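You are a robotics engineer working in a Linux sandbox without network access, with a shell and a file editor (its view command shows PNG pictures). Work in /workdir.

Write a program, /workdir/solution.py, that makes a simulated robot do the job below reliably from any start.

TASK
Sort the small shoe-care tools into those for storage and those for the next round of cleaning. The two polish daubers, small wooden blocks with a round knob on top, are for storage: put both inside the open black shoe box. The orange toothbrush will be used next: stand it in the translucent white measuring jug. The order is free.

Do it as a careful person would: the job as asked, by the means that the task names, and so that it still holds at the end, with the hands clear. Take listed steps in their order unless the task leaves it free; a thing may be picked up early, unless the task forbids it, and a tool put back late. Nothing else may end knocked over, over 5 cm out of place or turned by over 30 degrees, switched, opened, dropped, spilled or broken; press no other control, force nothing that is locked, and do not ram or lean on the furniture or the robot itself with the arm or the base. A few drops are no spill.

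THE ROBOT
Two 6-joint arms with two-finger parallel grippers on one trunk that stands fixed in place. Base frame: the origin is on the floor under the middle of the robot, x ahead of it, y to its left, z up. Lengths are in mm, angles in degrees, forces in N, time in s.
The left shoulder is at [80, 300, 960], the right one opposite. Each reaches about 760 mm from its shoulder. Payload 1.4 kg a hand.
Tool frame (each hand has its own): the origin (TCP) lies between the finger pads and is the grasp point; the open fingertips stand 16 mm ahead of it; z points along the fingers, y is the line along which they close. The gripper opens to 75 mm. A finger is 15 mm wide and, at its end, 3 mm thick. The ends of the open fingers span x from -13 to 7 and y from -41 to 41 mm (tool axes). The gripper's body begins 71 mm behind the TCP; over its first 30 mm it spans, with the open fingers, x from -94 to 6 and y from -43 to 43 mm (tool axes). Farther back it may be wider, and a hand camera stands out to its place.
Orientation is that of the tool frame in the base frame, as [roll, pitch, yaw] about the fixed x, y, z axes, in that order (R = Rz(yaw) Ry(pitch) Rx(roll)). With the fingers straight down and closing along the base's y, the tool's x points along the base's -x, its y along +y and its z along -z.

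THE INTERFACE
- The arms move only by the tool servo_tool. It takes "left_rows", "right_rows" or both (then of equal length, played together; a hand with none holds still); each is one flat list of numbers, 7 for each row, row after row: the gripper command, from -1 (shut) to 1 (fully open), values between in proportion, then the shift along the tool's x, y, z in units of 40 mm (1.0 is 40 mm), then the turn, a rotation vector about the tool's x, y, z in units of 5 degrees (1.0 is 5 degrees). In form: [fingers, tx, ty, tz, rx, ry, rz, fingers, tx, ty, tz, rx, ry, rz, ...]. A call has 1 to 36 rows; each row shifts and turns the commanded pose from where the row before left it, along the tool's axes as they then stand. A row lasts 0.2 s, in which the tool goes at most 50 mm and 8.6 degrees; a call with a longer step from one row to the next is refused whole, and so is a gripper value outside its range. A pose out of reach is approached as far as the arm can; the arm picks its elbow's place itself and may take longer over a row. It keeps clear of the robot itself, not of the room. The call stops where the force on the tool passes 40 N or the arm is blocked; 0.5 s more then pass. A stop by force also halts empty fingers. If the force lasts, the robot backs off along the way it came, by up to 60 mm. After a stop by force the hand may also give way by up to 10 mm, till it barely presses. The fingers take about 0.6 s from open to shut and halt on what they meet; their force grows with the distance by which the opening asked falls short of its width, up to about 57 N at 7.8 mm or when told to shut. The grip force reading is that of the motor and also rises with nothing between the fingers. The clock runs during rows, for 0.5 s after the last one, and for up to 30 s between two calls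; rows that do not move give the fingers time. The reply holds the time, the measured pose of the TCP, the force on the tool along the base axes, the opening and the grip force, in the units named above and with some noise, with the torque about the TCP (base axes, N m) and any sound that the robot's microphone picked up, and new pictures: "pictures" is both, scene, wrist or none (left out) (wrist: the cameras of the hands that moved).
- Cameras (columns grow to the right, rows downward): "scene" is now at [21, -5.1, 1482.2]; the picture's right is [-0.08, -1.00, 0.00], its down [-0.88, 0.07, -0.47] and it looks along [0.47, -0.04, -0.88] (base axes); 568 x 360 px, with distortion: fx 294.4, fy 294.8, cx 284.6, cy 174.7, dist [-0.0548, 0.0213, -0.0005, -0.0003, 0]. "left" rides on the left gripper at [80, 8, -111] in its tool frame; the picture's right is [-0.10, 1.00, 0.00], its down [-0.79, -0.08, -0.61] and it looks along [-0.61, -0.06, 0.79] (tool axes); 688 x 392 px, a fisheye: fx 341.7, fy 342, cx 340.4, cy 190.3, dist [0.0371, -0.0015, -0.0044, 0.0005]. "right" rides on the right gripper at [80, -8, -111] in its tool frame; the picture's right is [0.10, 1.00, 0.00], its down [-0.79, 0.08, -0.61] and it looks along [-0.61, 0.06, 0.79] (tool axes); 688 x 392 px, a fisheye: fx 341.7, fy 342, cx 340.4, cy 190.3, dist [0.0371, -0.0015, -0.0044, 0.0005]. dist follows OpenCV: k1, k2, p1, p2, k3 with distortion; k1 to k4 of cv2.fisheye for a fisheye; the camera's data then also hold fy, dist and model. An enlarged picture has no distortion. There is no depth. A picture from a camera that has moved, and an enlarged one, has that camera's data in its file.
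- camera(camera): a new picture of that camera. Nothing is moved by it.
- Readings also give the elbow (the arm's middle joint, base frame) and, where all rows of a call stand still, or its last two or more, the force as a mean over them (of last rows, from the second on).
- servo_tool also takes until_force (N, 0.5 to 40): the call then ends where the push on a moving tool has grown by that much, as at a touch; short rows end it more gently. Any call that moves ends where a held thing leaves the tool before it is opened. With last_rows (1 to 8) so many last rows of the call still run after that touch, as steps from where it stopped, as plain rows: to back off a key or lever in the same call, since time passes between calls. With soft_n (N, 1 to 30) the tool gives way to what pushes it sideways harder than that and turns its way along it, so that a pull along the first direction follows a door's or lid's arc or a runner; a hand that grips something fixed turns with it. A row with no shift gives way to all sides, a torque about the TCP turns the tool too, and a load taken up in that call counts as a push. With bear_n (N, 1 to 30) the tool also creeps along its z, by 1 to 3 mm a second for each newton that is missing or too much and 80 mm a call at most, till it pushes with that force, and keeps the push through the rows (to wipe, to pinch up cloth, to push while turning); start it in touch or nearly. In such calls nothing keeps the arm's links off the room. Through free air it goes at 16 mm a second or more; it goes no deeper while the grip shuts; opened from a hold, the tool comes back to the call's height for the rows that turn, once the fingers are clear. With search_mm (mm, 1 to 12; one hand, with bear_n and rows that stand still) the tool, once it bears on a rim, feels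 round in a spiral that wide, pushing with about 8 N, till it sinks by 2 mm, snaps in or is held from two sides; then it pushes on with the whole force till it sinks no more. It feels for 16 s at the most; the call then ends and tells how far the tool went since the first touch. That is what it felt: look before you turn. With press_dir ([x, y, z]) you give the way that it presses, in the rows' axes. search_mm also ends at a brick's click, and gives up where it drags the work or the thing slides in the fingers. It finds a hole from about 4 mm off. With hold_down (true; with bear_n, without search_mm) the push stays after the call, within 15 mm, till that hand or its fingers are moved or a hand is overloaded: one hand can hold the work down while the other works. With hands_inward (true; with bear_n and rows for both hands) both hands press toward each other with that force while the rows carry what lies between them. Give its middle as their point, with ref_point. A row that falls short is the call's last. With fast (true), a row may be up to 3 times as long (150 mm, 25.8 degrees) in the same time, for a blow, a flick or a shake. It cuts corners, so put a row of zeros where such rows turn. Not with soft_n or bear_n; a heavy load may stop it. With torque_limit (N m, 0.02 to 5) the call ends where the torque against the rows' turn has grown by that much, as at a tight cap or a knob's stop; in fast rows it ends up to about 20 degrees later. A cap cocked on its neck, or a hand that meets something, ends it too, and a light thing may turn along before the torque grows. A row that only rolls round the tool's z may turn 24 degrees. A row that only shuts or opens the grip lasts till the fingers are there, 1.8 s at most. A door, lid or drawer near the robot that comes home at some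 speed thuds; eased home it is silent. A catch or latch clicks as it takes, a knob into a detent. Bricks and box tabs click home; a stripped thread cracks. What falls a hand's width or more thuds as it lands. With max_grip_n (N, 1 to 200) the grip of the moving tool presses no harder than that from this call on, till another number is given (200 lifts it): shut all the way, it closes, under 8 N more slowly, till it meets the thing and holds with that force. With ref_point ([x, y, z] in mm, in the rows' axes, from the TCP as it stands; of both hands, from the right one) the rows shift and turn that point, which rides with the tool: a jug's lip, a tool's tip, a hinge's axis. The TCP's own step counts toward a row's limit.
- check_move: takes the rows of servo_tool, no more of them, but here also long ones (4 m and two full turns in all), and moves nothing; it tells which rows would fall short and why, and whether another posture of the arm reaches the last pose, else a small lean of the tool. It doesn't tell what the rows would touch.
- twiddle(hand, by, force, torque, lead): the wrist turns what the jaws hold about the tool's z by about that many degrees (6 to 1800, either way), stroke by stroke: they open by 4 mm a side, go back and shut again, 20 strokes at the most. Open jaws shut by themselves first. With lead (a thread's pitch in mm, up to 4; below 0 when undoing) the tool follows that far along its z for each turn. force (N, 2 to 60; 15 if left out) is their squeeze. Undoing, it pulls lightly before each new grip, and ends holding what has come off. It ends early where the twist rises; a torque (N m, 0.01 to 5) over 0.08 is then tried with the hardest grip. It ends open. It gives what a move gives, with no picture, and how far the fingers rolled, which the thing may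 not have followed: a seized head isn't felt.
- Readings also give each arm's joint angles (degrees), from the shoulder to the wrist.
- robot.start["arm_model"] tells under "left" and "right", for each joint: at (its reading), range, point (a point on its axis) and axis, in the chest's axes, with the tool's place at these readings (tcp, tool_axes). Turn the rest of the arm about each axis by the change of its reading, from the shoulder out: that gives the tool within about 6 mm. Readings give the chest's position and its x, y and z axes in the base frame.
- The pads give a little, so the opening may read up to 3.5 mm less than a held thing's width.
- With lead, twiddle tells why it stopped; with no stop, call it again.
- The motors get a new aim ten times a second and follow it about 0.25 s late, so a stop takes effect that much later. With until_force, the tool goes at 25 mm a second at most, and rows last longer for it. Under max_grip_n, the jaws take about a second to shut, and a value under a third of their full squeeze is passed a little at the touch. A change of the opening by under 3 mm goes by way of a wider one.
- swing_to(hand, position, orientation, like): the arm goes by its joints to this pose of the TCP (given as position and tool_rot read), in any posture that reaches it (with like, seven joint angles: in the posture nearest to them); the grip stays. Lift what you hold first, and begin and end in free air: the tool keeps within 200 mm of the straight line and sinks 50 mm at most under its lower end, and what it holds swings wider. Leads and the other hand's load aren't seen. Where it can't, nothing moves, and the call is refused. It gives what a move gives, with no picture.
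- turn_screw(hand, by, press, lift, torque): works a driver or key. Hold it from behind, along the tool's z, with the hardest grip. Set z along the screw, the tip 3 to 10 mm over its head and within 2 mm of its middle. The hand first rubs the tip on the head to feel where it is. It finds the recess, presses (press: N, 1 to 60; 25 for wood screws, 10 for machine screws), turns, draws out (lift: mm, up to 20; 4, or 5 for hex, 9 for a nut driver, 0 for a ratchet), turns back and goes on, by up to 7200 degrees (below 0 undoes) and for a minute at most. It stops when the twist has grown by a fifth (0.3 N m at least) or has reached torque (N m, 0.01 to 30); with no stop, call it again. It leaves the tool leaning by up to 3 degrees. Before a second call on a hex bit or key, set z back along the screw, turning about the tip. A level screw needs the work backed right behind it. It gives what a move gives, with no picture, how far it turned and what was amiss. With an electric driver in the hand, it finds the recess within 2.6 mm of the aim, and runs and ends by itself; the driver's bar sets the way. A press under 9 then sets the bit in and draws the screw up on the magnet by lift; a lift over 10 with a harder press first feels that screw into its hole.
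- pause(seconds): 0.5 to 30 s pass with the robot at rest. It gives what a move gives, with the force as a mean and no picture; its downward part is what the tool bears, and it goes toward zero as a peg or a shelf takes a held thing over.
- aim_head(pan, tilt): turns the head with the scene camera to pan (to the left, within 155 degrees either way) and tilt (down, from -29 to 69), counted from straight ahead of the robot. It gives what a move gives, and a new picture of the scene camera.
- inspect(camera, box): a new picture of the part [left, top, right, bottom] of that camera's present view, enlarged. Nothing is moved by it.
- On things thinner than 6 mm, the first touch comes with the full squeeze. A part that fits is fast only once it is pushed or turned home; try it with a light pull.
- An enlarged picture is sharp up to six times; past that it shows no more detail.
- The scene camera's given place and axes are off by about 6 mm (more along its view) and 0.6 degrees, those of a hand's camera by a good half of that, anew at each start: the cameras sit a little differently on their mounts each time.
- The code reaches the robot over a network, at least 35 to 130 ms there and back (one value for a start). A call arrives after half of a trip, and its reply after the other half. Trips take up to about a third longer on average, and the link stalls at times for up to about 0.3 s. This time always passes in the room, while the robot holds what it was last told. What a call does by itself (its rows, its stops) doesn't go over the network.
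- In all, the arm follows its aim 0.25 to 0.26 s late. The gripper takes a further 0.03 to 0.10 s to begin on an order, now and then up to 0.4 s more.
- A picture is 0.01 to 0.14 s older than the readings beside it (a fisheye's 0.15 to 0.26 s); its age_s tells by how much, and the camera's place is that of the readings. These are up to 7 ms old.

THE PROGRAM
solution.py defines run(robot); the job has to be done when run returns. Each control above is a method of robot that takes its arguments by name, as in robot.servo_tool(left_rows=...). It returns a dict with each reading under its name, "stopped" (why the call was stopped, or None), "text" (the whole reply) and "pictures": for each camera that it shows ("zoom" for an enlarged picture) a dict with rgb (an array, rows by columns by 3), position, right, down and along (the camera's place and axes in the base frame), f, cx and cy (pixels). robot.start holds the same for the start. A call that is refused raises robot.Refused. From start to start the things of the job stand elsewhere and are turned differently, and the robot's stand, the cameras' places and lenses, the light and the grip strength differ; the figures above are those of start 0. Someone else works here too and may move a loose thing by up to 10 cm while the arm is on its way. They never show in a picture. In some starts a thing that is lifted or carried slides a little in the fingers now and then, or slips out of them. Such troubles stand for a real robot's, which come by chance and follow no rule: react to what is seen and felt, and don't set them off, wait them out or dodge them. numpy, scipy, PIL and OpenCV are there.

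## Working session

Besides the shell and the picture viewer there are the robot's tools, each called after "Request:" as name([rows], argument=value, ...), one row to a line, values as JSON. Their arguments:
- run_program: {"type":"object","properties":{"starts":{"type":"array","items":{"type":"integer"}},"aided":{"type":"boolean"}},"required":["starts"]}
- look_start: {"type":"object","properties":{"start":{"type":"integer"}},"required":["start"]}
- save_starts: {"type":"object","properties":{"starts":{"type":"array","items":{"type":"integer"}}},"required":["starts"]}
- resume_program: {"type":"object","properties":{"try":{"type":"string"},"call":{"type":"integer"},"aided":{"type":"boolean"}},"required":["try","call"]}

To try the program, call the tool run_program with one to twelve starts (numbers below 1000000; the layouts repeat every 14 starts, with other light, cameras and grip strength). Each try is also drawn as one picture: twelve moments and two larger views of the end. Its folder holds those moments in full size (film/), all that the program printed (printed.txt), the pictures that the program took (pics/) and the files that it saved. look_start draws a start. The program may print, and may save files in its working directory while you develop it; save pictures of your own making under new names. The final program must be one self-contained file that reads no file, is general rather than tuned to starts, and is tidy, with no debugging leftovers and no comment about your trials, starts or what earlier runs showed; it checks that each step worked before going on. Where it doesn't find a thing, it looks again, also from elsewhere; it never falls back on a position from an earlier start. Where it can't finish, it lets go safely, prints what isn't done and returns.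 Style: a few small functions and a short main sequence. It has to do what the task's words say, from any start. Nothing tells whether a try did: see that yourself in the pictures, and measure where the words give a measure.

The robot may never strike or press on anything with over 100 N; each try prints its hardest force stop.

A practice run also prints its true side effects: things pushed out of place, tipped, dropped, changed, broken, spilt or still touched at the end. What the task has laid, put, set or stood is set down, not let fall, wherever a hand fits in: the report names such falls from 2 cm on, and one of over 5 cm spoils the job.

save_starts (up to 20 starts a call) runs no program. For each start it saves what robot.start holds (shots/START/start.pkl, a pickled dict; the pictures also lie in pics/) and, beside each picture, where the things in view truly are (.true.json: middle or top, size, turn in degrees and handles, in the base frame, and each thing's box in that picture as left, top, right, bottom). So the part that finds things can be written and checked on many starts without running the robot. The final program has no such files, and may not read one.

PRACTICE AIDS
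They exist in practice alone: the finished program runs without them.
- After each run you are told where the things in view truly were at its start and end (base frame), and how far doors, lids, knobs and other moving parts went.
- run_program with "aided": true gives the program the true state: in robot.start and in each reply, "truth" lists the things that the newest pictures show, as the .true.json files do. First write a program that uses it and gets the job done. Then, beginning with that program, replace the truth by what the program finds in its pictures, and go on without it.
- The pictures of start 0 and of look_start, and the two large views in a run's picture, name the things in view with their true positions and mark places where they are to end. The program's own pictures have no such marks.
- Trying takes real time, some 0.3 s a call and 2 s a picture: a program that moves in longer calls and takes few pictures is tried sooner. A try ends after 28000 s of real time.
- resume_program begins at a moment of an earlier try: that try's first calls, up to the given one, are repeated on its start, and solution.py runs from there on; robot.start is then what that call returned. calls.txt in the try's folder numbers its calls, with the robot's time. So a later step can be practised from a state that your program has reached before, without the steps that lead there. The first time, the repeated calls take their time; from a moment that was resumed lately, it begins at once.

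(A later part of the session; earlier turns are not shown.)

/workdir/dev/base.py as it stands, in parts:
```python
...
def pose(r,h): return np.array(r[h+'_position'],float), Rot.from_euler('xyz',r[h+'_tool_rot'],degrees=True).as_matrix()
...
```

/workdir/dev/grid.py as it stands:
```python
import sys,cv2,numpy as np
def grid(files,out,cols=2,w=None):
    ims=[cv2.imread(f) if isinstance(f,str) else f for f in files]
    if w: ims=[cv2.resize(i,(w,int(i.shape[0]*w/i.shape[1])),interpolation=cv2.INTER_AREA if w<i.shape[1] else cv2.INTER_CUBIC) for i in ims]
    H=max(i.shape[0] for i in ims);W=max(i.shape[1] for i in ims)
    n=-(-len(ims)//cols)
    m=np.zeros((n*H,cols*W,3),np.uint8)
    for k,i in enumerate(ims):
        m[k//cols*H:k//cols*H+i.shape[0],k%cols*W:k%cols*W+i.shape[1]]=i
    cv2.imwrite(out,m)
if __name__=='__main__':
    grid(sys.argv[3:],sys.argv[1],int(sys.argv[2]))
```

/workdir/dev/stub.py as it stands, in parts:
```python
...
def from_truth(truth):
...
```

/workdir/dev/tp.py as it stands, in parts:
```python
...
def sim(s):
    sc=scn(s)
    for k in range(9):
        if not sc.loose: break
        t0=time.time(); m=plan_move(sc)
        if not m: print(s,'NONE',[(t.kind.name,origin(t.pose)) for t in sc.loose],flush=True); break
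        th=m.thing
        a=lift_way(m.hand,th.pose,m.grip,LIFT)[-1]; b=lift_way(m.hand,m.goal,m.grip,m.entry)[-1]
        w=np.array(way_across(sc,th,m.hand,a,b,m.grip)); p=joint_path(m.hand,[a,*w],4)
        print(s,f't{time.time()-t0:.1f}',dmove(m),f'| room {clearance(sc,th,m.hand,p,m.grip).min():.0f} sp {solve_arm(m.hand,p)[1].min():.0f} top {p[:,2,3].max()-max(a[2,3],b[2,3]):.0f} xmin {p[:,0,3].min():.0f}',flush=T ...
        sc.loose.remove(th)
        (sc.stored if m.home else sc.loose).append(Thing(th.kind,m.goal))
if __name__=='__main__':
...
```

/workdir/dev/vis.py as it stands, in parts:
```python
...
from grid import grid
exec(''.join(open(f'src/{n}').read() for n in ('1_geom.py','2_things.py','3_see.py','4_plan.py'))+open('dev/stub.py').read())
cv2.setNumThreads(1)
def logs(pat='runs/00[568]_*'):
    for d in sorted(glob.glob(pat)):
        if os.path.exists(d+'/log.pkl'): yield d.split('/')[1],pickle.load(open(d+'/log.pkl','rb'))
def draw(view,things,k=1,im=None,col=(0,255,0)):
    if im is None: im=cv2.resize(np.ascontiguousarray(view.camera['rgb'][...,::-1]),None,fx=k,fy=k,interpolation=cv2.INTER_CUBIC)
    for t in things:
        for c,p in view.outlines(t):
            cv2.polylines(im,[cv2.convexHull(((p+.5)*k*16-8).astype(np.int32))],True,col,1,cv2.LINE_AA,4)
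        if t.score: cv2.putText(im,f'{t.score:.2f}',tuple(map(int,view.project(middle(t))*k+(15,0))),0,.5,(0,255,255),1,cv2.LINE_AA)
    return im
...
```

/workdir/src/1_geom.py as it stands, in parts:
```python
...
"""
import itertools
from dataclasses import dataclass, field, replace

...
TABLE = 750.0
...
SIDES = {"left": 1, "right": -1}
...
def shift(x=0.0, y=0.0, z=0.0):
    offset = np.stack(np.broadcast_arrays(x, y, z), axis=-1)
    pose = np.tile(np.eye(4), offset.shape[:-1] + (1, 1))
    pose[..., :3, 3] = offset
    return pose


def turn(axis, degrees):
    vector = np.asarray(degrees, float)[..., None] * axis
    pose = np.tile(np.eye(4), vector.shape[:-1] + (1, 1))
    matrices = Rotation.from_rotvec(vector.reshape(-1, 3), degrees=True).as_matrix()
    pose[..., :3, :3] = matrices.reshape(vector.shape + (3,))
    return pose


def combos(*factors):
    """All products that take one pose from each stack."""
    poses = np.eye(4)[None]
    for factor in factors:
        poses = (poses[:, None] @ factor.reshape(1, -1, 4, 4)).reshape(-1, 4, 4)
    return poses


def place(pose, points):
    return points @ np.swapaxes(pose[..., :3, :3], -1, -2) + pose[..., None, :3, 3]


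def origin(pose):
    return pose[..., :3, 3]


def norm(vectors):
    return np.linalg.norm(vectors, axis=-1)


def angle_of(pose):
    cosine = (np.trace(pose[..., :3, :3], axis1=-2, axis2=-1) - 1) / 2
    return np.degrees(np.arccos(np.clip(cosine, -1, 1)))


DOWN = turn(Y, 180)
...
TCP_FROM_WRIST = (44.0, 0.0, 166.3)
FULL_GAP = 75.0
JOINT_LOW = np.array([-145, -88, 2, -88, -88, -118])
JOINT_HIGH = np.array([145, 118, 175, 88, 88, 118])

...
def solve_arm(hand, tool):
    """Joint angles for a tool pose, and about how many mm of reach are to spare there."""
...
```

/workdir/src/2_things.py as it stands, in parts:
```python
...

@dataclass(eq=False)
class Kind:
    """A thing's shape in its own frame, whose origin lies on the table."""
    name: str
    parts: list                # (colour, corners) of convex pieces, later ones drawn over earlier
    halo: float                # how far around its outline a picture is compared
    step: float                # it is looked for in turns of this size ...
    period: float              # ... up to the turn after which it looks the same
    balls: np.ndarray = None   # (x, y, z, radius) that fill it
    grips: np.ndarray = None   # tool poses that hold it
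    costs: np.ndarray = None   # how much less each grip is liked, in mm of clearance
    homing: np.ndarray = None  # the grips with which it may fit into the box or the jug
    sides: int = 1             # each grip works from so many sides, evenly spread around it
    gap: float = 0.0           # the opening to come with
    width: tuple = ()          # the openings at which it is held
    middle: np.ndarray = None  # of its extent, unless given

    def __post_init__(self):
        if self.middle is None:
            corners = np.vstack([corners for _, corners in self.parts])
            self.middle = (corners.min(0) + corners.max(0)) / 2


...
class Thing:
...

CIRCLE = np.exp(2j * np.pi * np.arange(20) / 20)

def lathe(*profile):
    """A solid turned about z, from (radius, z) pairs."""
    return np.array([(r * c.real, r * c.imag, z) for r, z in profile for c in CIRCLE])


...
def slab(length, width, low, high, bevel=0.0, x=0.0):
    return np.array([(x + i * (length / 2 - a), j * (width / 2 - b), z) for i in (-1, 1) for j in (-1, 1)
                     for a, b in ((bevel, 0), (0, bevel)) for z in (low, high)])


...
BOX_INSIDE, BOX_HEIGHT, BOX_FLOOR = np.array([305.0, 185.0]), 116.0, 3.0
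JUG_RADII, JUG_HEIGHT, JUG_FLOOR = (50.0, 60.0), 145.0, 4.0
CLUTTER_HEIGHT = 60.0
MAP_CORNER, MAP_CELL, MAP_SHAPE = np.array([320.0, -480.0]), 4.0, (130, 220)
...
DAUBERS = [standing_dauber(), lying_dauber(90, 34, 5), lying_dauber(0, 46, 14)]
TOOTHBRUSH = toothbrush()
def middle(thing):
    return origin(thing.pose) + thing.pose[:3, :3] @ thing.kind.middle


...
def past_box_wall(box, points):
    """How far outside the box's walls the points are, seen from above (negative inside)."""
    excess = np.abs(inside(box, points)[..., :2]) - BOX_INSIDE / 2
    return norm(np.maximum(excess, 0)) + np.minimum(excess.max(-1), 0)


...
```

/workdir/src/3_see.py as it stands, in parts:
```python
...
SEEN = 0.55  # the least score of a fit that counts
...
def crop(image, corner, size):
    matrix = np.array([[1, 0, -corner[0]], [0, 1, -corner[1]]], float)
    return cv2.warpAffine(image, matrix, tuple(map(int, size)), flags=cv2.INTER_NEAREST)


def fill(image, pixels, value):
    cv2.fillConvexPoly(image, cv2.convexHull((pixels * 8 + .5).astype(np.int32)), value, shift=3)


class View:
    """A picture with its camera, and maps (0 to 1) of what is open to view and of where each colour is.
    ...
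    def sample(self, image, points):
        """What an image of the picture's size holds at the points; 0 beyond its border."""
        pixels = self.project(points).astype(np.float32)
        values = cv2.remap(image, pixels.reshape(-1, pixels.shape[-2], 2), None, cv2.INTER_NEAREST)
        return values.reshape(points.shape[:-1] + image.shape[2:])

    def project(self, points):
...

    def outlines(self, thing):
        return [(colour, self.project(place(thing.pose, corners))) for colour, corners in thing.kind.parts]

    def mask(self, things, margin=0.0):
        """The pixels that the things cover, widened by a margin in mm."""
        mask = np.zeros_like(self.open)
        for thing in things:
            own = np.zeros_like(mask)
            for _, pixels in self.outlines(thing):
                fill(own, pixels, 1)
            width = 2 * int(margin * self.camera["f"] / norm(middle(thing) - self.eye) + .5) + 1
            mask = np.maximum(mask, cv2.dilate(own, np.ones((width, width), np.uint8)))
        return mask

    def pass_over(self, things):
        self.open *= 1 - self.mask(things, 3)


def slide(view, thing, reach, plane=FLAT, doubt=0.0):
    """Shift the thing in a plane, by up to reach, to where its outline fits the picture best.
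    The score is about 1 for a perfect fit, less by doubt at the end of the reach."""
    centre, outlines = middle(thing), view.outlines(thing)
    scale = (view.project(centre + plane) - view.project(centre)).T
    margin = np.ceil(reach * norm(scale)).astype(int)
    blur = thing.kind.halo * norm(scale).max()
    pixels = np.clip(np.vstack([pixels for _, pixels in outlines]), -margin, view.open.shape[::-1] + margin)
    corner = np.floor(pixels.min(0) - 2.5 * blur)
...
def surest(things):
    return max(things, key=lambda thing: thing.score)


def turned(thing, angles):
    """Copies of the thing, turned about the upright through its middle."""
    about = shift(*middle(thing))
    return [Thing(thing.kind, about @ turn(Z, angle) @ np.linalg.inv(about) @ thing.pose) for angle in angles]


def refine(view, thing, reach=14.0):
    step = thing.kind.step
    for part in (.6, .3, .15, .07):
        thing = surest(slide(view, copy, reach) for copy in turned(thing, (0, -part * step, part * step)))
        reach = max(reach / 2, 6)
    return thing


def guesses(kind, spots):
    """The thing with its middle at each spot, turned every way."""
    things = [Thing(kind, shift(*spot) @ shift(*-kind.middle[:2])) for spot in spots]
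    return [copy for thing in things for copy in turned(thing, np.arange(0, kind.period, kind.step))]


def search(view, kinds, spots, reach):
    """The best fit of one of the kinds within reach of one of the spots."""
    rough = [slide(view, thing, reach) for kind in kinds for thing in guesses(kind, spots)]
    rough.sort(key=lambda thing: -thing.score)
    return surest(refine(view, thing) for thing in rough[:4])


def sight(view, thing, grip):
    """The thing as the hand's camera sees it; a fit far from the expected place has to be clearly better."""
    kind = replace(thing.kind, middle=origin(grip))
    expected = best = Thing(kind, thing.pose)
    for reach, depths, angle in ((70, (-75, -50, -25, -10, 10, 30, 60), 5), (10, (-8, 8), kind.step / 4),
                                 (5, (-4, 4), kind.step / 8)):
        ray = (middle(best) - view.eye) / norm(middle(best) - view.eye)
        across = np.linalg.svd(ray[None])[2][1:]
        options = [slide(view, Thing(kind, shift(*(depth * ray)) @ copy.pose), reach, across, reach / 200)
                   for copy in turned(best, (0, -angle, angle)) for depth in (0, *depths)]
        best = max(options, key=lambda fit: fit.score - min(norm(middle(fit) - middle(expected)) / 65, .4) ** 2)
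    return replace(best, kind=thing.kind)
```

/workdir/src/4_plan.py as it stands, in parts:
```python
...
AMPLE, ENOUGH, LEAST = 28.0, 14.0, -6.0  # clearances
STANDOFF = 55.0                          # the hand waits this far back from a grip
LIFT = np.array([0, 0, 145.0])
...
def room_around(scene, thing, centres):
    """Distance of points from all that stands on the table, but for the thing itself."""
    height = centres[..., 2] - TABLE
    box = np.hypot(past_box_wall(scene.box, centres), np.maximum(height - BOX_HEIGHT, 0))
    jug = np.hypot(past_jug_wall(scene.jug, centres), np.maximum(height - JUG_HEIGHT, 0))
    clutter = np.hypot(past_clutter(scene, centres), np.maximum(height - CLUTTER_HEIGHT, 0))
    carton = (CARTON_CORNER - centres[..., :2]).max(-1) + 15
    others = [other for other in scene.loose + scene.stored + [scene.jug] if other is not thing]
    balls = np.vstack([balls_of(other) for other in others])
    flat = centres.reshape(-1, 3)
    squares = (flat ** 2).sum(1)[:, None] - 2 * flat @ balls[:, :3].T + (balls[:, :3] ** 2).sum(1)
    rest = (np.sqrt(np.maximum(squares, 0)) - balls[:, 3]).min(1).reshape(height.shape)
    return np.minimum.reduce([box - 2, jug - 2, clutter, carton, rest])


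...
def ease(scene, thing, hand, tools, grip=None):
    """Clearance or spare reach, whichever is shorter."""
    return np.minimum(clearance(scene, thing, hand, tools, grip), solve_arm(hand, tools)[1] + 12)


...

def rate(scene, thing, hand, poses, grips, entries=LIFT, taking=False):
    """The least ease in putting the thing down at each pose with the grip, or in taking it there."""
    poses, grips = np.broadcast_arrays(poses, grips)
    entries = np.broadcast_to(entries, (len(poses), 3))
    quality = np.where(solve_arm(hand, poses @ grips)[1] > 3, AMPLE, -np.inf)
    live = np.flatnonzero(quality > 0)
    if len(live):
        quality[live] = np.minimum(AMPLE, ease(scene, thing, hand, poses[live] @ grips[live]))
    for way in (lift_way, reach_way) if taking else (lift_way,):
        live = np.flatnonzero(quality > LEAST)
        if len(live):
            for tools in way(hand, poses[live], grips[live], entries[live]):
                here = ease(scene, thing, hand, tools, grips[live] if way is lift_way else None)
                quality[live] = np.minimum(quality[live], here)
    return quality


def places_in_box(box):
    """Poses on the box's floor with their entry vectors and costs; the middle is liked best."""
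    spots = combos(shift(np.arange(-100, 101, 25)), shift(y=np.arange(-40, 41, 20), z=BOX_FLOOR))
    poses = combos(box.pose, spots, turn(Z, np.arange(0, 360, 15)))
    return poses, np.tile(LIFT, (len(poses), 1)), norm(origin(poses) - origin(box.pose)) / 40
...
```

View /workdir/dev/v1.png

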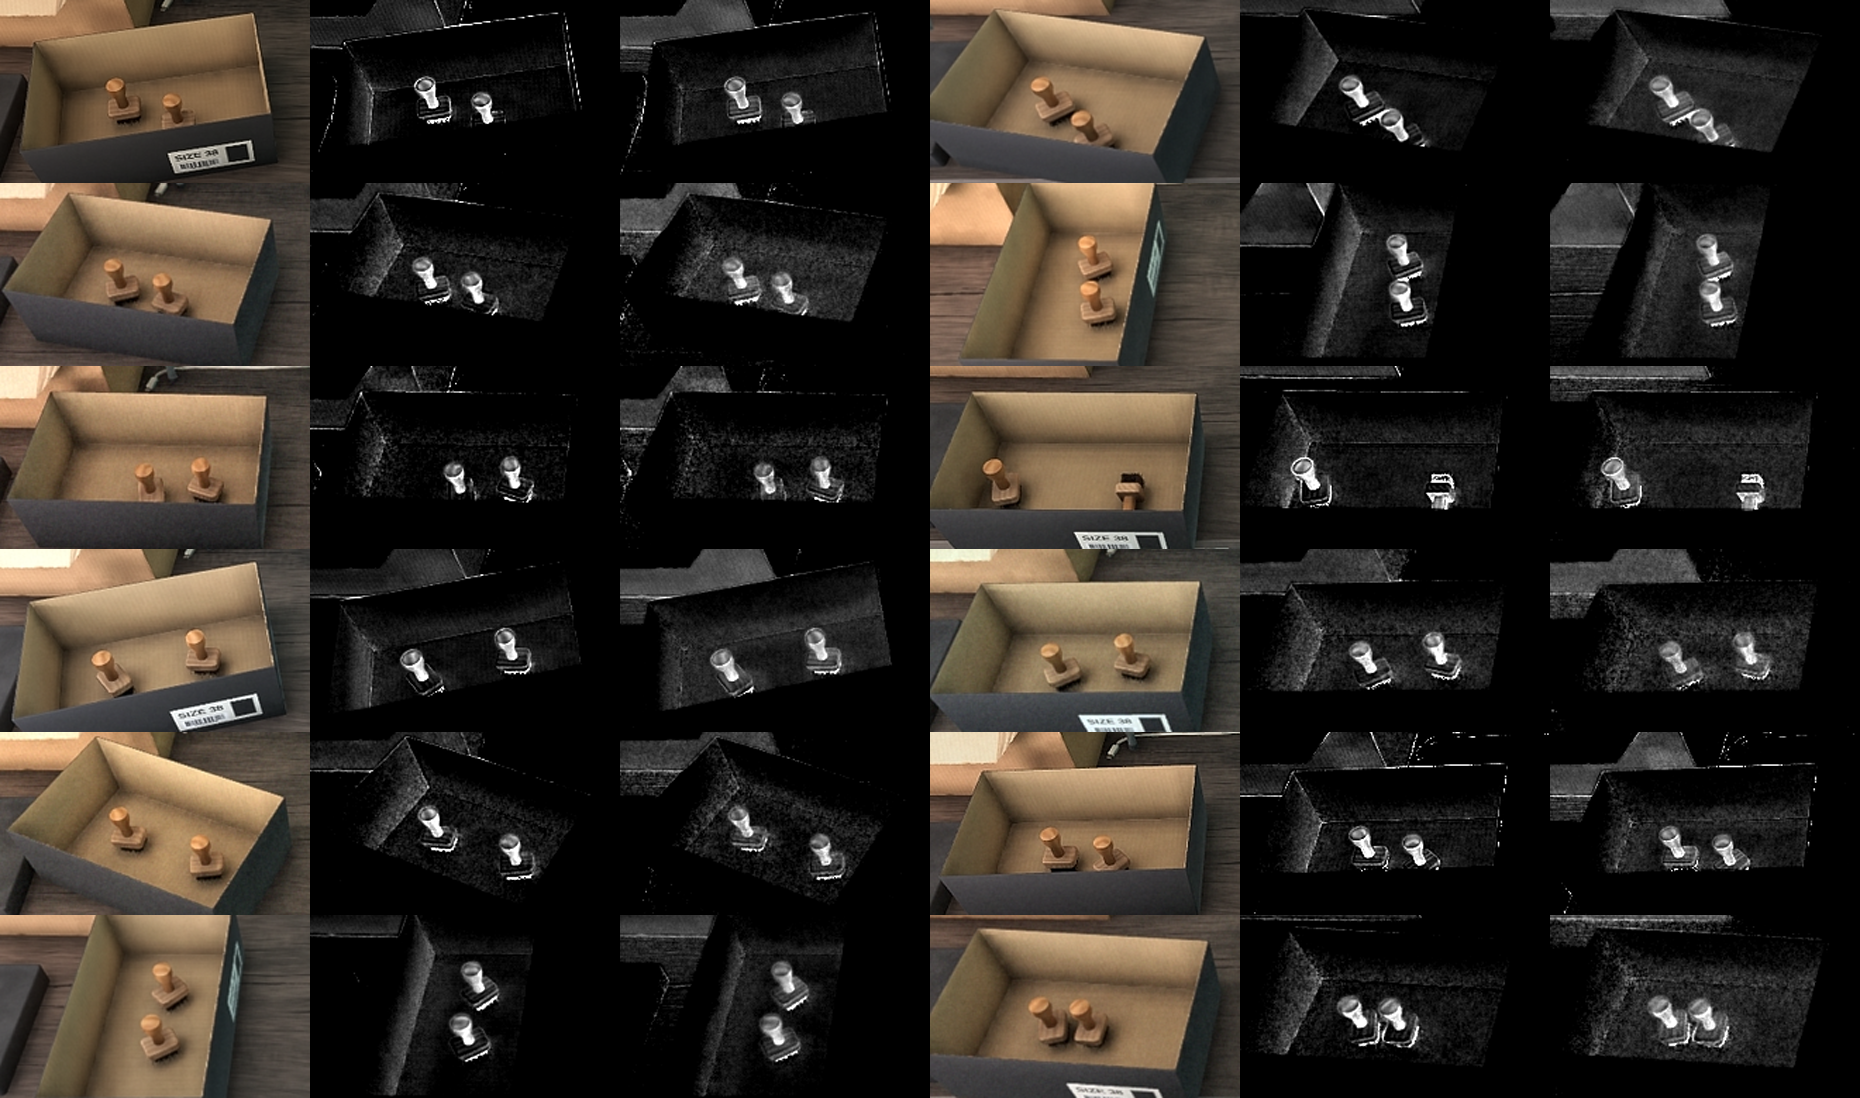

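```bash
cd /workdir && ls runs/008_start27/pics | head -8; cat > dev/t5.py <<'E'
exec(open('dev/vis.py').read())
ims=[]
for n,L in list(logs('runs/008*'))[:12]:
    out=[]
    for e in ([e for e in L if e['label']=='overview'][-1],L[-1],L[0],L[5]):
        sc=from_truth([t for t in e['all'] if t.get('tilt',0)<30])
        v=View(e['zoom'],origin(sc.jug.pose),200,[sc.jug,sc.box]); jug=refine(v,sc.jug,25)
        m=np.zeros_like(v.open); fill(m,v.project(place(jug.pose,lathe((57,145)))),1)
        o=(v.colours['orange']*m); k=(norm(middle(jug)-v.eye)/v.camera['f'])**2
        out.append(f'{jug.score:.2f} {o.sum()*k:.0f} |')
        if e is L[-1]: ims.append(crop(draw(v,[jug]),v.project(middle(jug)).astype(int)-(130,150),(260,260)))
    print(n,*out)
grid(ims,'dev/v1.png',6)
grid([sorted(glob.glob(f'runs/008_start{s}/pics/*scene.png'))[i] for s,i in ((27,0),(27,1),(15,-1),(17,-1))],'dev/v.png',2)
E
python3 dev/t5.py
```

```text
000_left.json
000_left.png
000_right.json
000_right.png
000_scene.json
000_scene.png
004_scene.json
004_scene.png
008_start14 0.95 15 | 0.97 38 | 0.96 0 | 0.97 0 |
008_start15 0.95 0 | 0.95 0 | 0.96 0 | 0.96 0 |
008_start16 0.94 98 | 0.96 159 | 0.97 0 | 0.99 0 |
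008_start17 0.96 34 | 0.97 114 | 0.97 0 | 0.99 0 |
008_start20 0.96 22 | 0.98 52 | 0.97 0 | 0.98 0 |
008_start22 0.96 0 | 0.97 0 | 0.96 0 | 0.97 0 |
008_start23 0.93 49 | 0.94 145 | 0.95 0 | 0.96 0 |
008_start24 0.85 125 | 0.92 193 | 0.85 0 | 0.92 0 |
008_start25 0.93 0 | 0.94 0 | 0.94 0 | 0.94 0 |
008_start26 0.94 146 | 0.95 173 | 0.97 0 | 0.97 0 |
008_start27 0.93 0 | 0.98 0 | 0.93 0 | 0.98 0 |
008_start32 0.94 206 | 0.94 272 | 0.94 0 | 0.95 0 |
```

View /workdir/dev/v1.png

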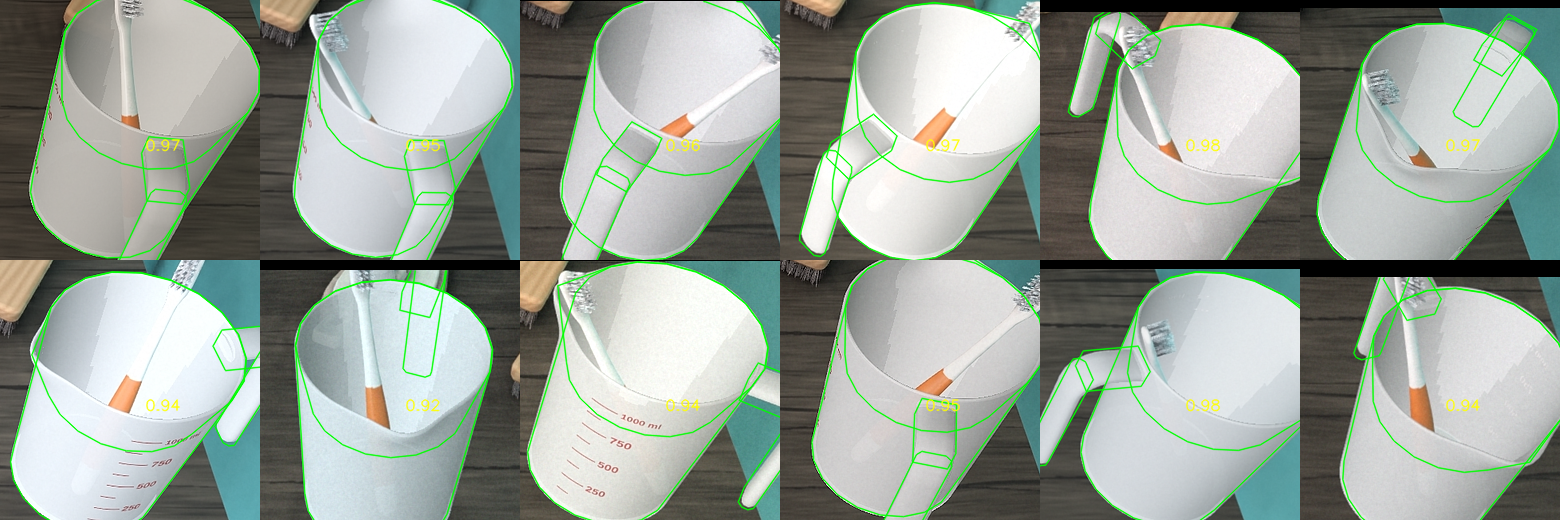

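View /workdir/dev/v.png

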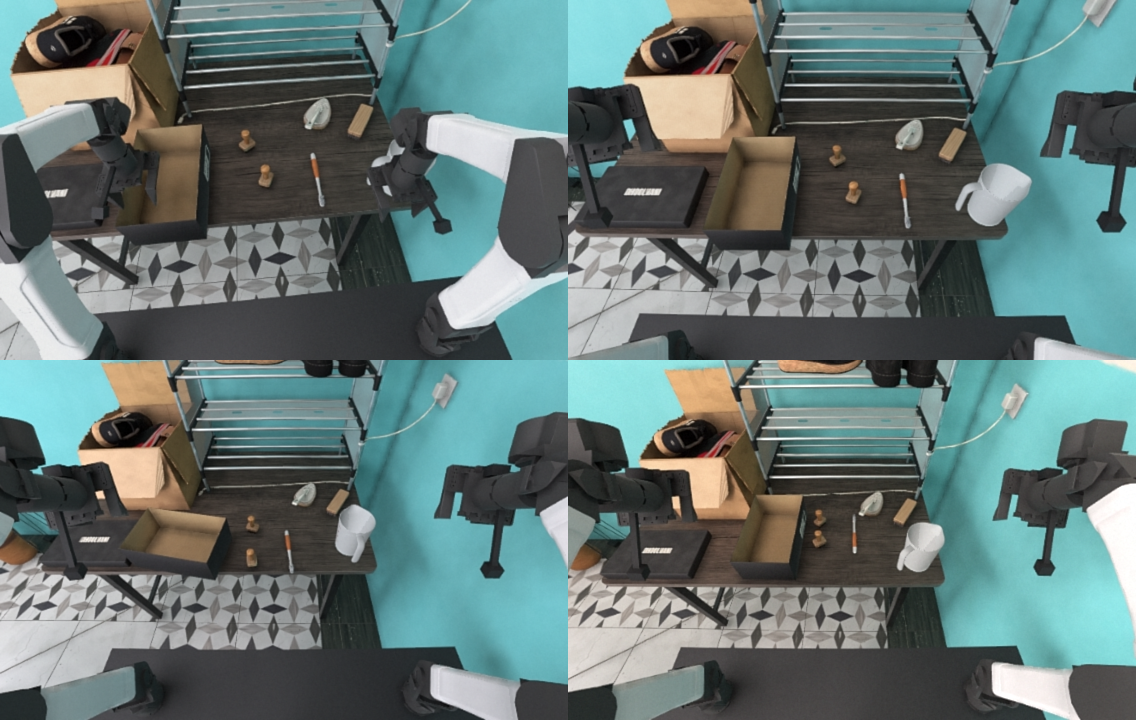

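```bash
cd /workdir && cat > dev/t7.py <<'E'
exec(open('dev/vis.py').read())
ims=[]
for n,L in list(logs('runs/00[568]*')):
  for i,e in enumerate(L):
    if e['label']=='above' and e['kind']=='toothbrush' and e['goal'][2,3]>752 and 'all' in e:
        sc=from_truth([t for t in e['all'] if t.get('tilt',0)<30])
        v=View(e['zoom'],origin(sc.jug.pose),200,[sc.jug,sc.box]); jug=refine(v,sc.jug,25)
        th=Thing(TOOTHBRUSH,e['tool']@np.linalg.inv(e['grip']))
        true=np.array([t for t in e['all'] if t['name']=='toothbrush'][0]['centre'])
        v.colours={'orange':v.colours['orange']}
        f=slide(v,th,45,doubt=.15)
        h=L[i-2]; w=View(h['wrist'],origin(h['pose']@h['grip']),90); s=sight(w,Thing(TOOTHBRUSH,h['pose']),h['grip']); d=origin(s.pose@h['grip'])-origin(h['pose']@h['grip'])
        je=origin(jug.pose)-origin(sc.jug.pose); off=true-middle(th); est=origin(f.pose)-origin(th.pose)
        # grip offset carried with the hand
        R=e['tool'][:3,:3]@h['tool'][:3,:3].T; carried=R@(d*[1,1,1]); 
        print(n[9:],f'{f.score:.2f} jugerr',je[:2],'off',off,'uncorr',(off+je)[:2],'headcorr',(off+je-est)[:2],'d',d)
        ims.append(crop(draw(v,[f],1,draw(v,[th],1,None,(255,0,255))),v.project(middle(th)).astype(int)-(130,130),(260,260)))
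grid(ims,'dev/v1.png',6)
E
python3 dev/t7.py
```

```text
0 0.84 jugerr [ 4.8 -3. ] off [ 1.9  2.5 -0.2] uncorr [ 6.7 -0.5] headcorr [ 0.3 -1.1] d [-0.   1.5 -0. ]
5 0.84 jugerr [-10.8   6.4] off [-0.3  1.3  3.8] uncorr [-11.1   7.7] headcorr [-4.9 -1.8] d [ 4.9 -7.1 -5.7]
7 0.73 jugerr [4.9 1.2] off [ -6.9  -0.7 -13.6] uncorr [-1.9  0.5] headcorr [15.6 -7.4] d [4.3 0.2 0.2]
14 0.82 jugerr [ 7.9 -4.9] off [-0.9  0.6 -1.6] uncorr [ 7.1 -4.2] headcorr [ 2.3 -2. ] d [ 1.1  3.  -6.1]
15 0.69 jugerr [14.4  1.2] off [-3.8  5.  -1. ] uncorr [10.6  6.2] headcorr [9.1 0.2] d [-1.6  7.1 12.3]
16 0.82 jugerr [13.   1.2] off [2.5 0.5 2.7] uncorr [15.5  1.7] headcorr [-1.   3.3] d [ 2.2 -1.5 -5.8]
17 0.83 jugerr [ 7.7 10.1] off [ 1.6  1.4 -9. ] uncorr [ 9.3 11.6] headcorr [10.8 -4.6] d [ 6.1 10.4 -2.7]
20 0.75 jugerr [-0.   2.6] off [-1.2  1.5 -3.3] uncorr [-1.2  4. ] headcorr [ 1.8 -2.9] d [ 0.4  2.8 -4. ]
22 0.61 jugerr [0.3 9.7] off [ 2.2 -9.6 -4.1] uncorr [2.5 0.2] headcorr [ 2.5 -2. ] d [  2.  -14.4  -4.1]
23 0.22 jugerr [-1.6 -2.2] off [ 0.9 -1.3 -5.1] uncorr [-0.7 -3.5] headcorr [ 5.4 -3.1] d [-1.5  5.9 -0.2]
24 0.80 jugerr [-3.3 -4.7] off [-1.8 -2.6 -4.8] uncorr [-5.2 -7.3] headcorr [ 3.  -4.7] d [-2.9  6.4  3.6]
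25 0.63 jugerr [ 7.9 -8.4] off [-2.6 -1.2 -7.2] uncorr [ 5.3 -9.5] headcorr [13.1 -6.3] d [ 1.   1.4 12.8]
26 0.88 jugerr [  3.2 -11.1] off [-2.6 -1.   1.5] uncorr [  0.6 -12. ] headcorr [-3.9 -1.2] d [ 5.  -1.2  1.6]
27 0.37 jugerr [ 9.6 -4.1] off [-2.7  5.5  4.4] uncorr [6.9 1.4] headcorr [11.  -4.3] d [0.6 1.8 2.5]
32 0.64 jugerr [ 3.2 -6.2] off [-2.6  0.9  1.4] uncorr [ 0.6 -5.3] headcorr [-9.4 -1.9] d [  8.2 -19.1   0.5]
```

View /workdir/dev/v1.png

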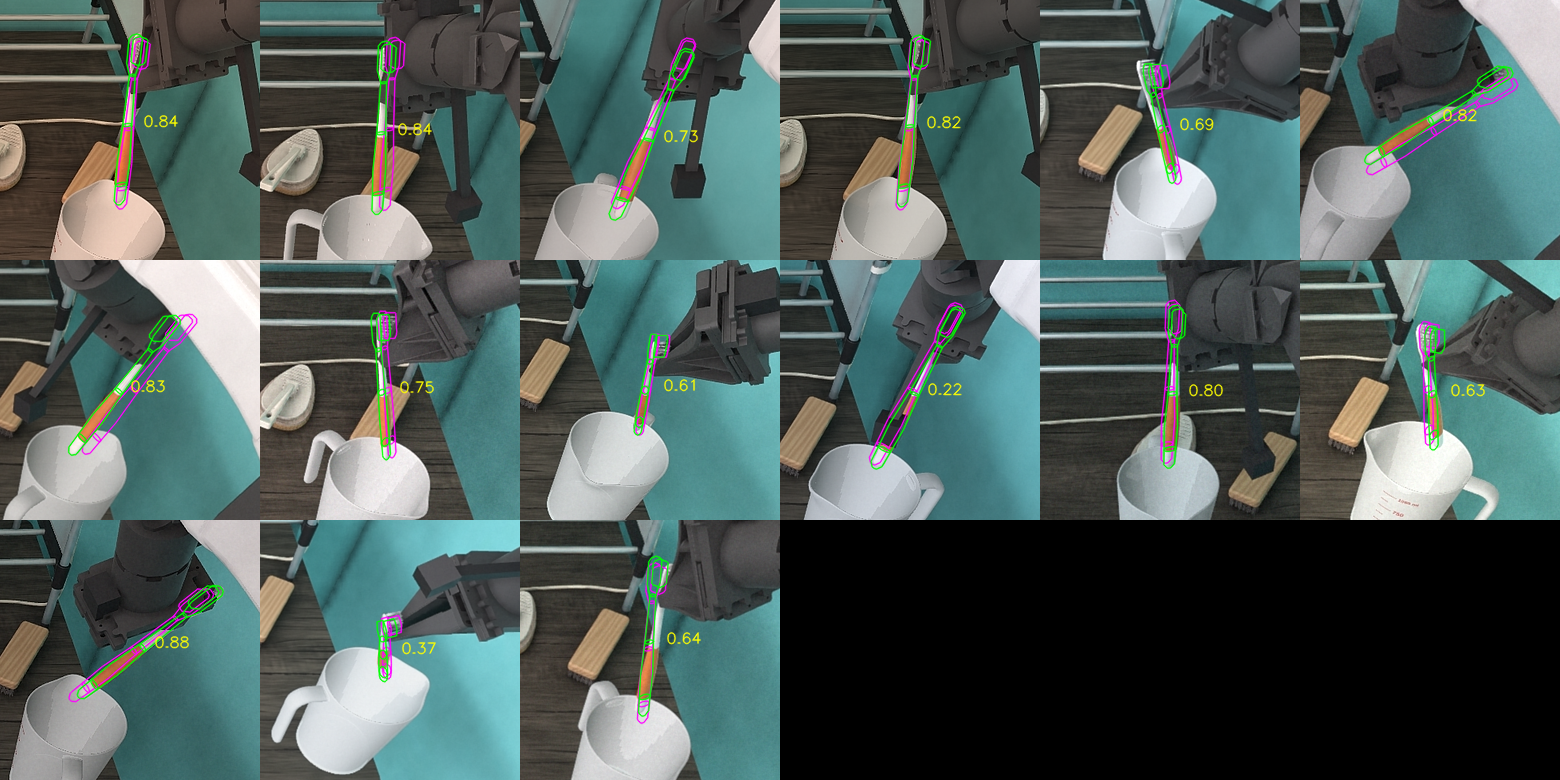

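```bash
cd /workdir && python3 - <<'E'
s=open('src/1_geom.py').read()
s=s.replace('import itertools\n','import copy\nimport itertools\n')
s=s.replace('FULL_GAP = 75.0\n','FULL_GAP = 75.0\nHAND_CAMERA = np.array([[80.0, 0.0, -111.0]])\n')
open('src/1_geom.py','w').write(s)

s=open('src/2_things.py').read()
a=s.index('@dataclass\nclass Scene'); b=s.index('CIRCLE =')
s=s[:a]+'''@dataclass
class Scene:
    missed: list                                # tool poses at which a grip has failed
    box: Thing = None
    jug: Thing = None
    loose: list = field(default_factory=list)   # daubers and toothbrush on the table
    in_box: list = field(default_factory=list)
    in_jug: list = field(default_factory=list)
    edge: float = None                          # x of the table's near edge
    clutter: np.ndarray = None                  # map of the distance to whatever else is on the table

    @property
    def tools(self):
        return self.loose + self.in_box + self.in_jug

    @property
    def standing(self):
        """All that is known to be on the table itself."""
        return [thing for thing in (self.box, self.jug) if thing] + self.loose


'''+s[b:]
open('src/2_things.py','w').write(s)

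s=open('src/3_see.py').read()
s=s.replace('''        self.open *= 1 - self.mask(things, 3)
''','''        self.open *= 1 - self.mask(things, 3)

    def narrowed(self, colour, rim=None):
        """The view of one colour alone and, with a rim, only of what shows within it."""
        view = copy.copy(self)
        view.colours = {colour: self.colours[colour]}
        if rim is not None:
            view.open = np.zeros_like(self.open)
            fill(view.open, self.project(rim), 1)
        return view
''')
s=s.replace("for copy in turned(thing, (0, -part","for guess in turned(thing, (0, -part").replace("slide(view, copy, reach)","slide(view, guess, reach)")
s=s.replace("[copy for thing in things for copy in","[guess for thing in things for guess in").replace("@ copy.pose","@ guess.pose").replace("for copy in turned(best","for guess in turned(best")
s=s.replace('''    return max(things, key=lambda thing: thing.score)''','''    return max(things, key=lambda thing: thing.score - .02 * (thing.kind in DAUBERS[1:]))''')
s+='''

def daubers_in(view, box, most):
    """They are told from the cardboard by their browner knobs."""
    view = view.narrowed("brown", place(box.pose, slab(*BOX_INSIDE - 12, BOX_HEIGHT, BOX_HEIGHT)))
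    spots, found = place(box.pose, np.array([(x, 0, BOX_FLOOR) for x in (-100, 0, 100)])), []
    for _ in range(most):
        dauber = search(view, DAUBERS[:2], spots, 95)
        if dauber.score > SEEN and past_box_wall(box, middle(dauber)) < 0:
            found.append(dauber)
            view.pass_over([dauber])
    return found


def toothbrush_in(view, jug):
    view = view.narrowed("brown", place(jug.pose, lathe((JUG_RADII[1] - 4, JUG_HEIGHT))))
    area = (view.colours["brown"] * view.open).sum() * view.pixel_size(middle(jug)) ** 2
    return [Thing(TOOTHBRUSH, jug.pose @ turn(Y, -90))] if area > 30 else []


def map_table(view, scene):
    """Find the near edge, where the bright floor ends, and whatever else is bright on the table."""
    cells = np.concatenate([np.stack(np.indices(MAP_SHAPE), -1) * MAP_CELL + MAP_CORNER,
                            np.full(MAP_SHAPE + (1,), TABLE)], -1)
    clear = 1 - view.mask(scene.standing, 7)
    bright = (view.logs[..., 0] > .45) * np.maximum(view.colours["white"], view.colours["tan"]) * clear
    central = cells[:, np.abs(cells[0, :, 1]) < 250]
    floor = view.sample(bright, central).sum(1) > .25 * view.sample(clear, central).sum(1) + 2
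    scene.edge = cells[floor & (cells[:, 0, 0] < 560), 0, 0].max(initial=MAP_CORNER[0]) + 14
    taken = (view.sample(bright, cells + CLUTTER_HEIGHT / 2.5 * Z) > .5) & (cells[..., 0] > scene.edge + 10)
    taken = cv2.morphologyEx(taken.astype(np.uint8), cv2.MORPH_OPEN, np.ones((3, 3), np.uint8))
    scene.clutter = np.minimum(cv2.distanceTransform(1 - taken, cv2.DIST_L2, 5), 100) * MAP_CELL
'''
s=s.replace('''    def outlines(self, thing):''','''    def pixel_size(self, point):
        return norm(point - self.eye) / self.camera["f"]

    def outlines(self, thing):''')
s=s.replace('int(margin * self.camera["f"] / norm(middle(thing) - self.eye) + .5)','round(margin / self.pixel_size(middle(thing)))')
open('src/3_see.py','w').write(s)

s=open('src/4_plan.py').read()
s=s.replace('scene.loose + scene.stored + [scene.jug]','scene.tools + [scene.jug]')
s=s.replace('''def rate(scene, thing, hand, poses, grips, entries=LIFT, taking=False):
    """The least ease in putting the thing down at each pose with the grip, or in taking it there."""
''','''def sight_room(scene, thing, poses, grips):
    """How far the line from the waiting hand's camera to the thing passes from all else."""
    eyes = place(poses @ grips @ shift(z=-STANDOFF), HAND_CAMERA)
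    marks = place(poses, thing.kind.middle[None]) / 2 + origin(poses @ grips)[:, None] / 2
    return room_around(scene, thing, eyes + np.linspace(.1, .85, 12)[:, None] * (marks - eyes)).min(-1)


def rate(scene, thing, hand, poses, grips, entries=LIFT, taking=False):
    """The least ease in putting the thing down at each pose with the grip, or in taking it there."""
''')
s=s.replace('''                quality[live] = np.minimum(quality[live], here)
    return quality
''','''                quality[live] = np.minimum(quality[live], here)
    if taking and len(live):
        quality[live] = np.minimum(quality[live], np.maximum(sight_room(scene, thing, poses[live], grips[live]), 5))
        for missed in scene.missed:
            apart = np.linalg.inv(missed) @ poses @ grips
            quality -= 6 * np.exp(-(norm(origin(apart)) / 30) ** 2 - (angle_of(apart) / 30) ** 2)
    return quality
''')
s+='''

def plan_lookout(scene, spot):
    """The hand and the tool pose whose camera looks down on the spot most steeply, well clear of all."""
    tools = combos(shift(*spot), turn(Z, np.arange(-90, 91, 15)), turn(Y, -np.arange(0, 51, 5)), DOWN,
                   turn(Z, np.arange(-90, 91, 30)), shift(z=[-210, -250]))
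    rays = place(tools, HAND_CAMERA)[:, 0] - spot
    options = []
    for hand in SIDES:
        steep = np.where(ease(scene, scene.box, hand, tools, gap=FULL_GAP) > AMPLE, rays[:, 2] / norm(rays), 0)
        steep -= np.abs(solve_arm(hand, tools)[0][:, [0, 4, 5]]).sum(1) / 3000
        options.append((steep.max(), hand, tools[steep.argmax()]))
    steepness, hand, tool = max(options, key=lambda option: option[0])
    return (hand, tool) if steepness > 0 else None
'''
open('src/4_plan.py','w').write(s)
s=open('dev/stub.py').read()
s=s.replace('Scene()','Scene([])').replace('sc.stored','sc.in_box')
open('dev/stub.py','w').write(s)
E
sed -i 's/sc.stored/sc.in_box/' dev/tp.py
cat > dev/t8.py <<'E'
exec(open('dev/vis.py').read())
SP=origin(combos(shift([480,660],0,TABLE),shift(y=np.arange(-450,451,180))))
ims=[]
for n,L in logs('runs/008*'):
  for i,e in enumerate(L):
    if e['label']!='overview': continue
    tr=from_truth([t for t in e['all'] if t.get('tilt',0)<30]); v=View(e['zoom'],np.array([600,-30,750.]),200); t0=time.time(); out=[]
    sc=Scene([]); sc.box=refine(v,tr.box,25); sc.jug=refine(v,tr.jug,25); v.pass_over(sc.standing)
    for kinds in ([TOOTHBRUSH],DAUBERS[:2],DAUBERS[:2]):
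        t=search(v,kinds,SP,130); out.append(f'{t.kind.name[0]}{t.score:.2f}')
        if t.score>.55: sc.loose.append(t); v.pass_over([t])
    nv=v.narrowed("brown", place(sc.box.pose, slab(*BOX_INSIDE - 12, BOX_HEIGHT, BOX_HEIGHT))); out.append('in'); F=[]
    for _ in range(min(len(tr.in_box)+1,3)):
        t=search(nv,DAUBERS[:2],place(sc.box.pose, np.array([(x, 0, BOX_FLOOR) for x in (-100, 0, 100)])),95); nv.pass_over([t]); out.append(f'{t.score:.2f}'); F.append(t)
    map_table(v,sc)
    print(n[9:],f'{time.time()-t0:.1f}','true',''.join(t.kind.name[0] for t in tr.loose),len(tr.in_box),'|',*out,'jug',len(toothbrush_in(v,sc.jug)),'edge',sc.edge,round(tr.edge),flush=True)
    if i==0:
        im=draw(v,sc.standing); G=np.c_[np.argwhere(sc.clutter==0)*MAP_CELL+MAP_CORNER,np.full((sc.clutter==0).sum(),774)]
        for p in v.project(G).astype(int): cv2.circle(im,tuple(map(int,p)),0,(0,0,255))
        cv2.polylines(im,[v.project(np.array([[sc.edge,-400,750],[sc.edge,500,750.]])).astype(np.int32)],False,(255,255,0)); ims.append(im)
grid(ims,'dev/v.png',3)
E
python3 dev/t8.py
```

```text
14 2.3 true ddt 0 | t0.81 d0.70 d0.68 in 0.15 jug 0 edge 446.0 450
14 2.5 true dt 1 | t0.79 d0.71 d0.30 in 0.79 0.19 jug 0 edge 446.0 448
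14 2.2 true t 2 | t0.79 d0.29 d0.29 in 0.80 0.80 0.34 jug 0 edge 446.0 448
14 2.0 true t 2 | t0.80 d0.29 d0.29 in 0.80 0.78 0.29 jug 0 edge 446.0 448
14 2.1 true t 2 | t0.77 d0.29 d0.29 in 0.79 0.79 0.29 jug 0 edge 446.0 448
14 2.0 true  2 | t0.65 d0.29 d0.29 in 0.78 0.77 0.31 jug 0 edge 446.0 448
15 1.8 true ddt 0 | t0.84 d0.83 d0.81 in 0.46 jug 0 edge 446.0 450
15 2.0 true dt 1 | t0.83 d0.81 d0.33 in 0.85 0.33 jug 0 edge 446.0 448
15 1.9 true t 2 | t0.83 d0.35 d0.35 in 0.86 0.81 0.38 jug 0 edge 446.0 448
15 1.9 true  2 | t0.37 d0.33 d0.33 in 0.84 0.80 0.25 jug 0 edge 446.0 448
16 1.9 true ddt 0 | t0.81 d0.77 d0.76 in 0.26 jug 0 edge 454.0 450
16 1.9 true dt 1 | t0.79 d0.76 d0.34 in 0.81 0.31 jug 0 edge 454.0 448
16 1.9 true t 2 | t0.81 d0.34 d0.34 in 0.86 0.82 0.36 jug 0 edge 454.0 448
16 1.9 true  2 | t0.40 d0.33 d0.33 in 0.84 0.83 0.30 jug 1 edge 454.0 448
17 1.9 true ddt 0 | t0.74 d0.80 d0.77 in 0.45 jug 0 edge 398.0 450
17 1.8 true dt 1 | t0.74 d0.77 d0.32 in 0.82 0.37 jug 0 edge 398.0 398
17 1.8 true t 2 | t0.71 d0.33 d0.33 in 0.82 0.85 0.41 jug 0 edge 398.0 398
17 2.7 true t 2 | t0.82 d0.31 d0.31 in 0.81 0.83 0.32 jug 0 edge 398.0 398
17 2.5 true  2 | t0.32 d0.34 d0.34 in 0.83 0.86 0.46 jug 1 edge 398.0 398
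20 2.4 true ddt 0 | t0.76 d0.77 d0.73 in 0.22 jug 0 edge 394.0 450
20 2.5 true dt 1 | t0.74 d0.68 d0.31 in 0.76 0.18 jug 0 edge 394.0 398
20 2.5 true dt 1 | t0.80 d0.71 d0.32 in 0.78 0.18 jug 0 edge 394.0 398
20 2.7 true d 1 | t0.59 d0.71 d0.31 in 0.78 0.22 jug 0 edge 394.0 398
20 2.6 true d 1 | t0.58 d0.74 d0.33 in 0.79 0.16 jug 0 edge 394.0 398
20 2.9 true  2 | t0.58 d0.31 d0.31 in 0.78 0.77 0.32 jug 0 edge 394.0 398
22 2.6 true ddt 0 | t0.81 d0.76 d0.75 in 0.26 jug 0 edge 438.0 450
22 2.4 true dt 0 | t0.77 d0.73 d0.67 in 0.24 jug 0 edge 442.0 448
22 2.5 true dt 0 | t0.81 d0.71 d0.68 in 0.25 jug 0 edge 438.0 448
22 2.4 true dt 0 | t0.78 d0.72 d0.69 in 0.23 jug 0 edge 438.0 448
22 2.2 true d 0 | t0.68 d0.70 d0.67 in 0.19 jug 0 edge 438.0 448
22 2.7 true d 0 | t0.68 d0.80 d0.70 in 0.29 jug 0 edge 438.0 448
22 2.8 true d 0 | t0.68 d0.80 d0.35 in 0.53 jug 0 edge 438.0 448
22 2.7 true  1 | t0.68 d0.32 d0.32 in 0.72 0.54 jug 0 edge 438.0 448
23 2.4 true ddt 0 | t0.80 d0.75 d0.77 in 0.10 jug 0 edge 402.0 450
23 2.6 true dt 1 | t0.79 d0.76 d0.32 in 0.79 0.24 jug 0 edge 402.0 398
23 3.1 true t 2 | t0.79 d0.32 d0.32 in 0.84 0.79 0.24 jug 0 edge 402.0 398
23 2.7 true  2 | t0.41 d0.32 d0.32 in 0.83 0.79 0.25 jug 1 edge 402.0 398
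24 2.5 true ddt 0 | t0.80 d0.84 d0.81 in 0.31 jug 0 edge 434.0 450
24 2.9 true dt 1 | t0.75 d0.78 d0.35 in 0.85 0.28 jug 0 edge 434.0 448
24 2.7 true dt 1 | t0.83 d0.78 d0.35 in 0.85 0.31 jug 0 edge 434.0 448
24 2.4 true d 1 | t0.34 d0.80 d0.35 in 0.86 0.28 jug 1 edge 434.0 448
24 2.8 true  2 | t0.34 d0.36 d0.36 in 0.87 0.84 0.30 jug 1 edge 434.0 448
25 3.0 true ddt 0 | t0.84 d0.78 d0.78 in 0.33 jug 0 edge 442.0 450
25 2.8 true dt 1 | t0.82 d0.79 d0.30 in 0.81 0.32 jug 0 edge 442.0 448
25 2.8 true t 2 | t0.82 d0.29 d0.29 in 0.83 0.79 0.32 jug 0 edge 442.0 448
25 2.6 true t 2 | t0.84 d0.30 d0.30 in 0.82 0.80 0.31 jug 0 edge 442.0 448
25 2.8 true  2 | t0.63 d0.30 d0.30 in 0.84 0.80 0.36 jug 0 edge 442.0 448
26 2.5 true ddt 0 | t0.75 d0.74 d0.73 in 0.36 jug 0 edge 438.0 450
26 2.5 true dt 1 | t0.73 d0.75 d0.30 in 0.80 0.33 jug 0 edge 438.0 448
26 2.5 true t 2 | t0.74 d0.30 d0.30 in 0.82 0.79 0.38 jug 0 edge 434.0 448
26 2.4 true  2 | t0.37 d0.30 d0.30 in 0.82 0.79 0.30 jug 1 edge 434.0 448
27 2.4 true ddt 0 | t0.86 d0.79 d0.78 in 0.36 jug 0 edge 402.0 450
27 2.4 true dt 1 | t0.79 d0.71 d0.30 in 0.80 0.30 jug 0 edge 402.0 398
27 2.7 true t 2 | t0.82 d0.31 d0.31 in 0.81 0.79 0.31 jug 0 edge 402.0 398
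27 3.1 true  2 | t0.59 d0.31 d0.31 in 0.82 0.80 0.32 jug 0 edge 402.0 398
32 2.6 true ddt 0 | t0.85 d0.80 d0.76 in 0.28 jug 0 edge 394.0 450
32 2.7 true dt 1 | t0.83 d0.76 d0.32 in 0.86 0.23 jug 0 edge 394.0 398
32 3.0 true t 2 | t0.83 d0.34 d0.34 in 0.87 0.78 0.30 jug 0 edge 394.0 398
32 3.3 true t 2 | t0.84 d0.32 d0.32 in 0.86 0.78 0.31 jug 0 edge 394.0 398
32 3.1 true t 2 | t0.81 d0.33 d0.33 in 0.86 0.80 0.40 jug 0 edge 394.0 398
32 3.0 true  2 | t0.38 d0.33 d0.33 in 0.85 0.79 0.31 jug 1 edge 394.0 398
```

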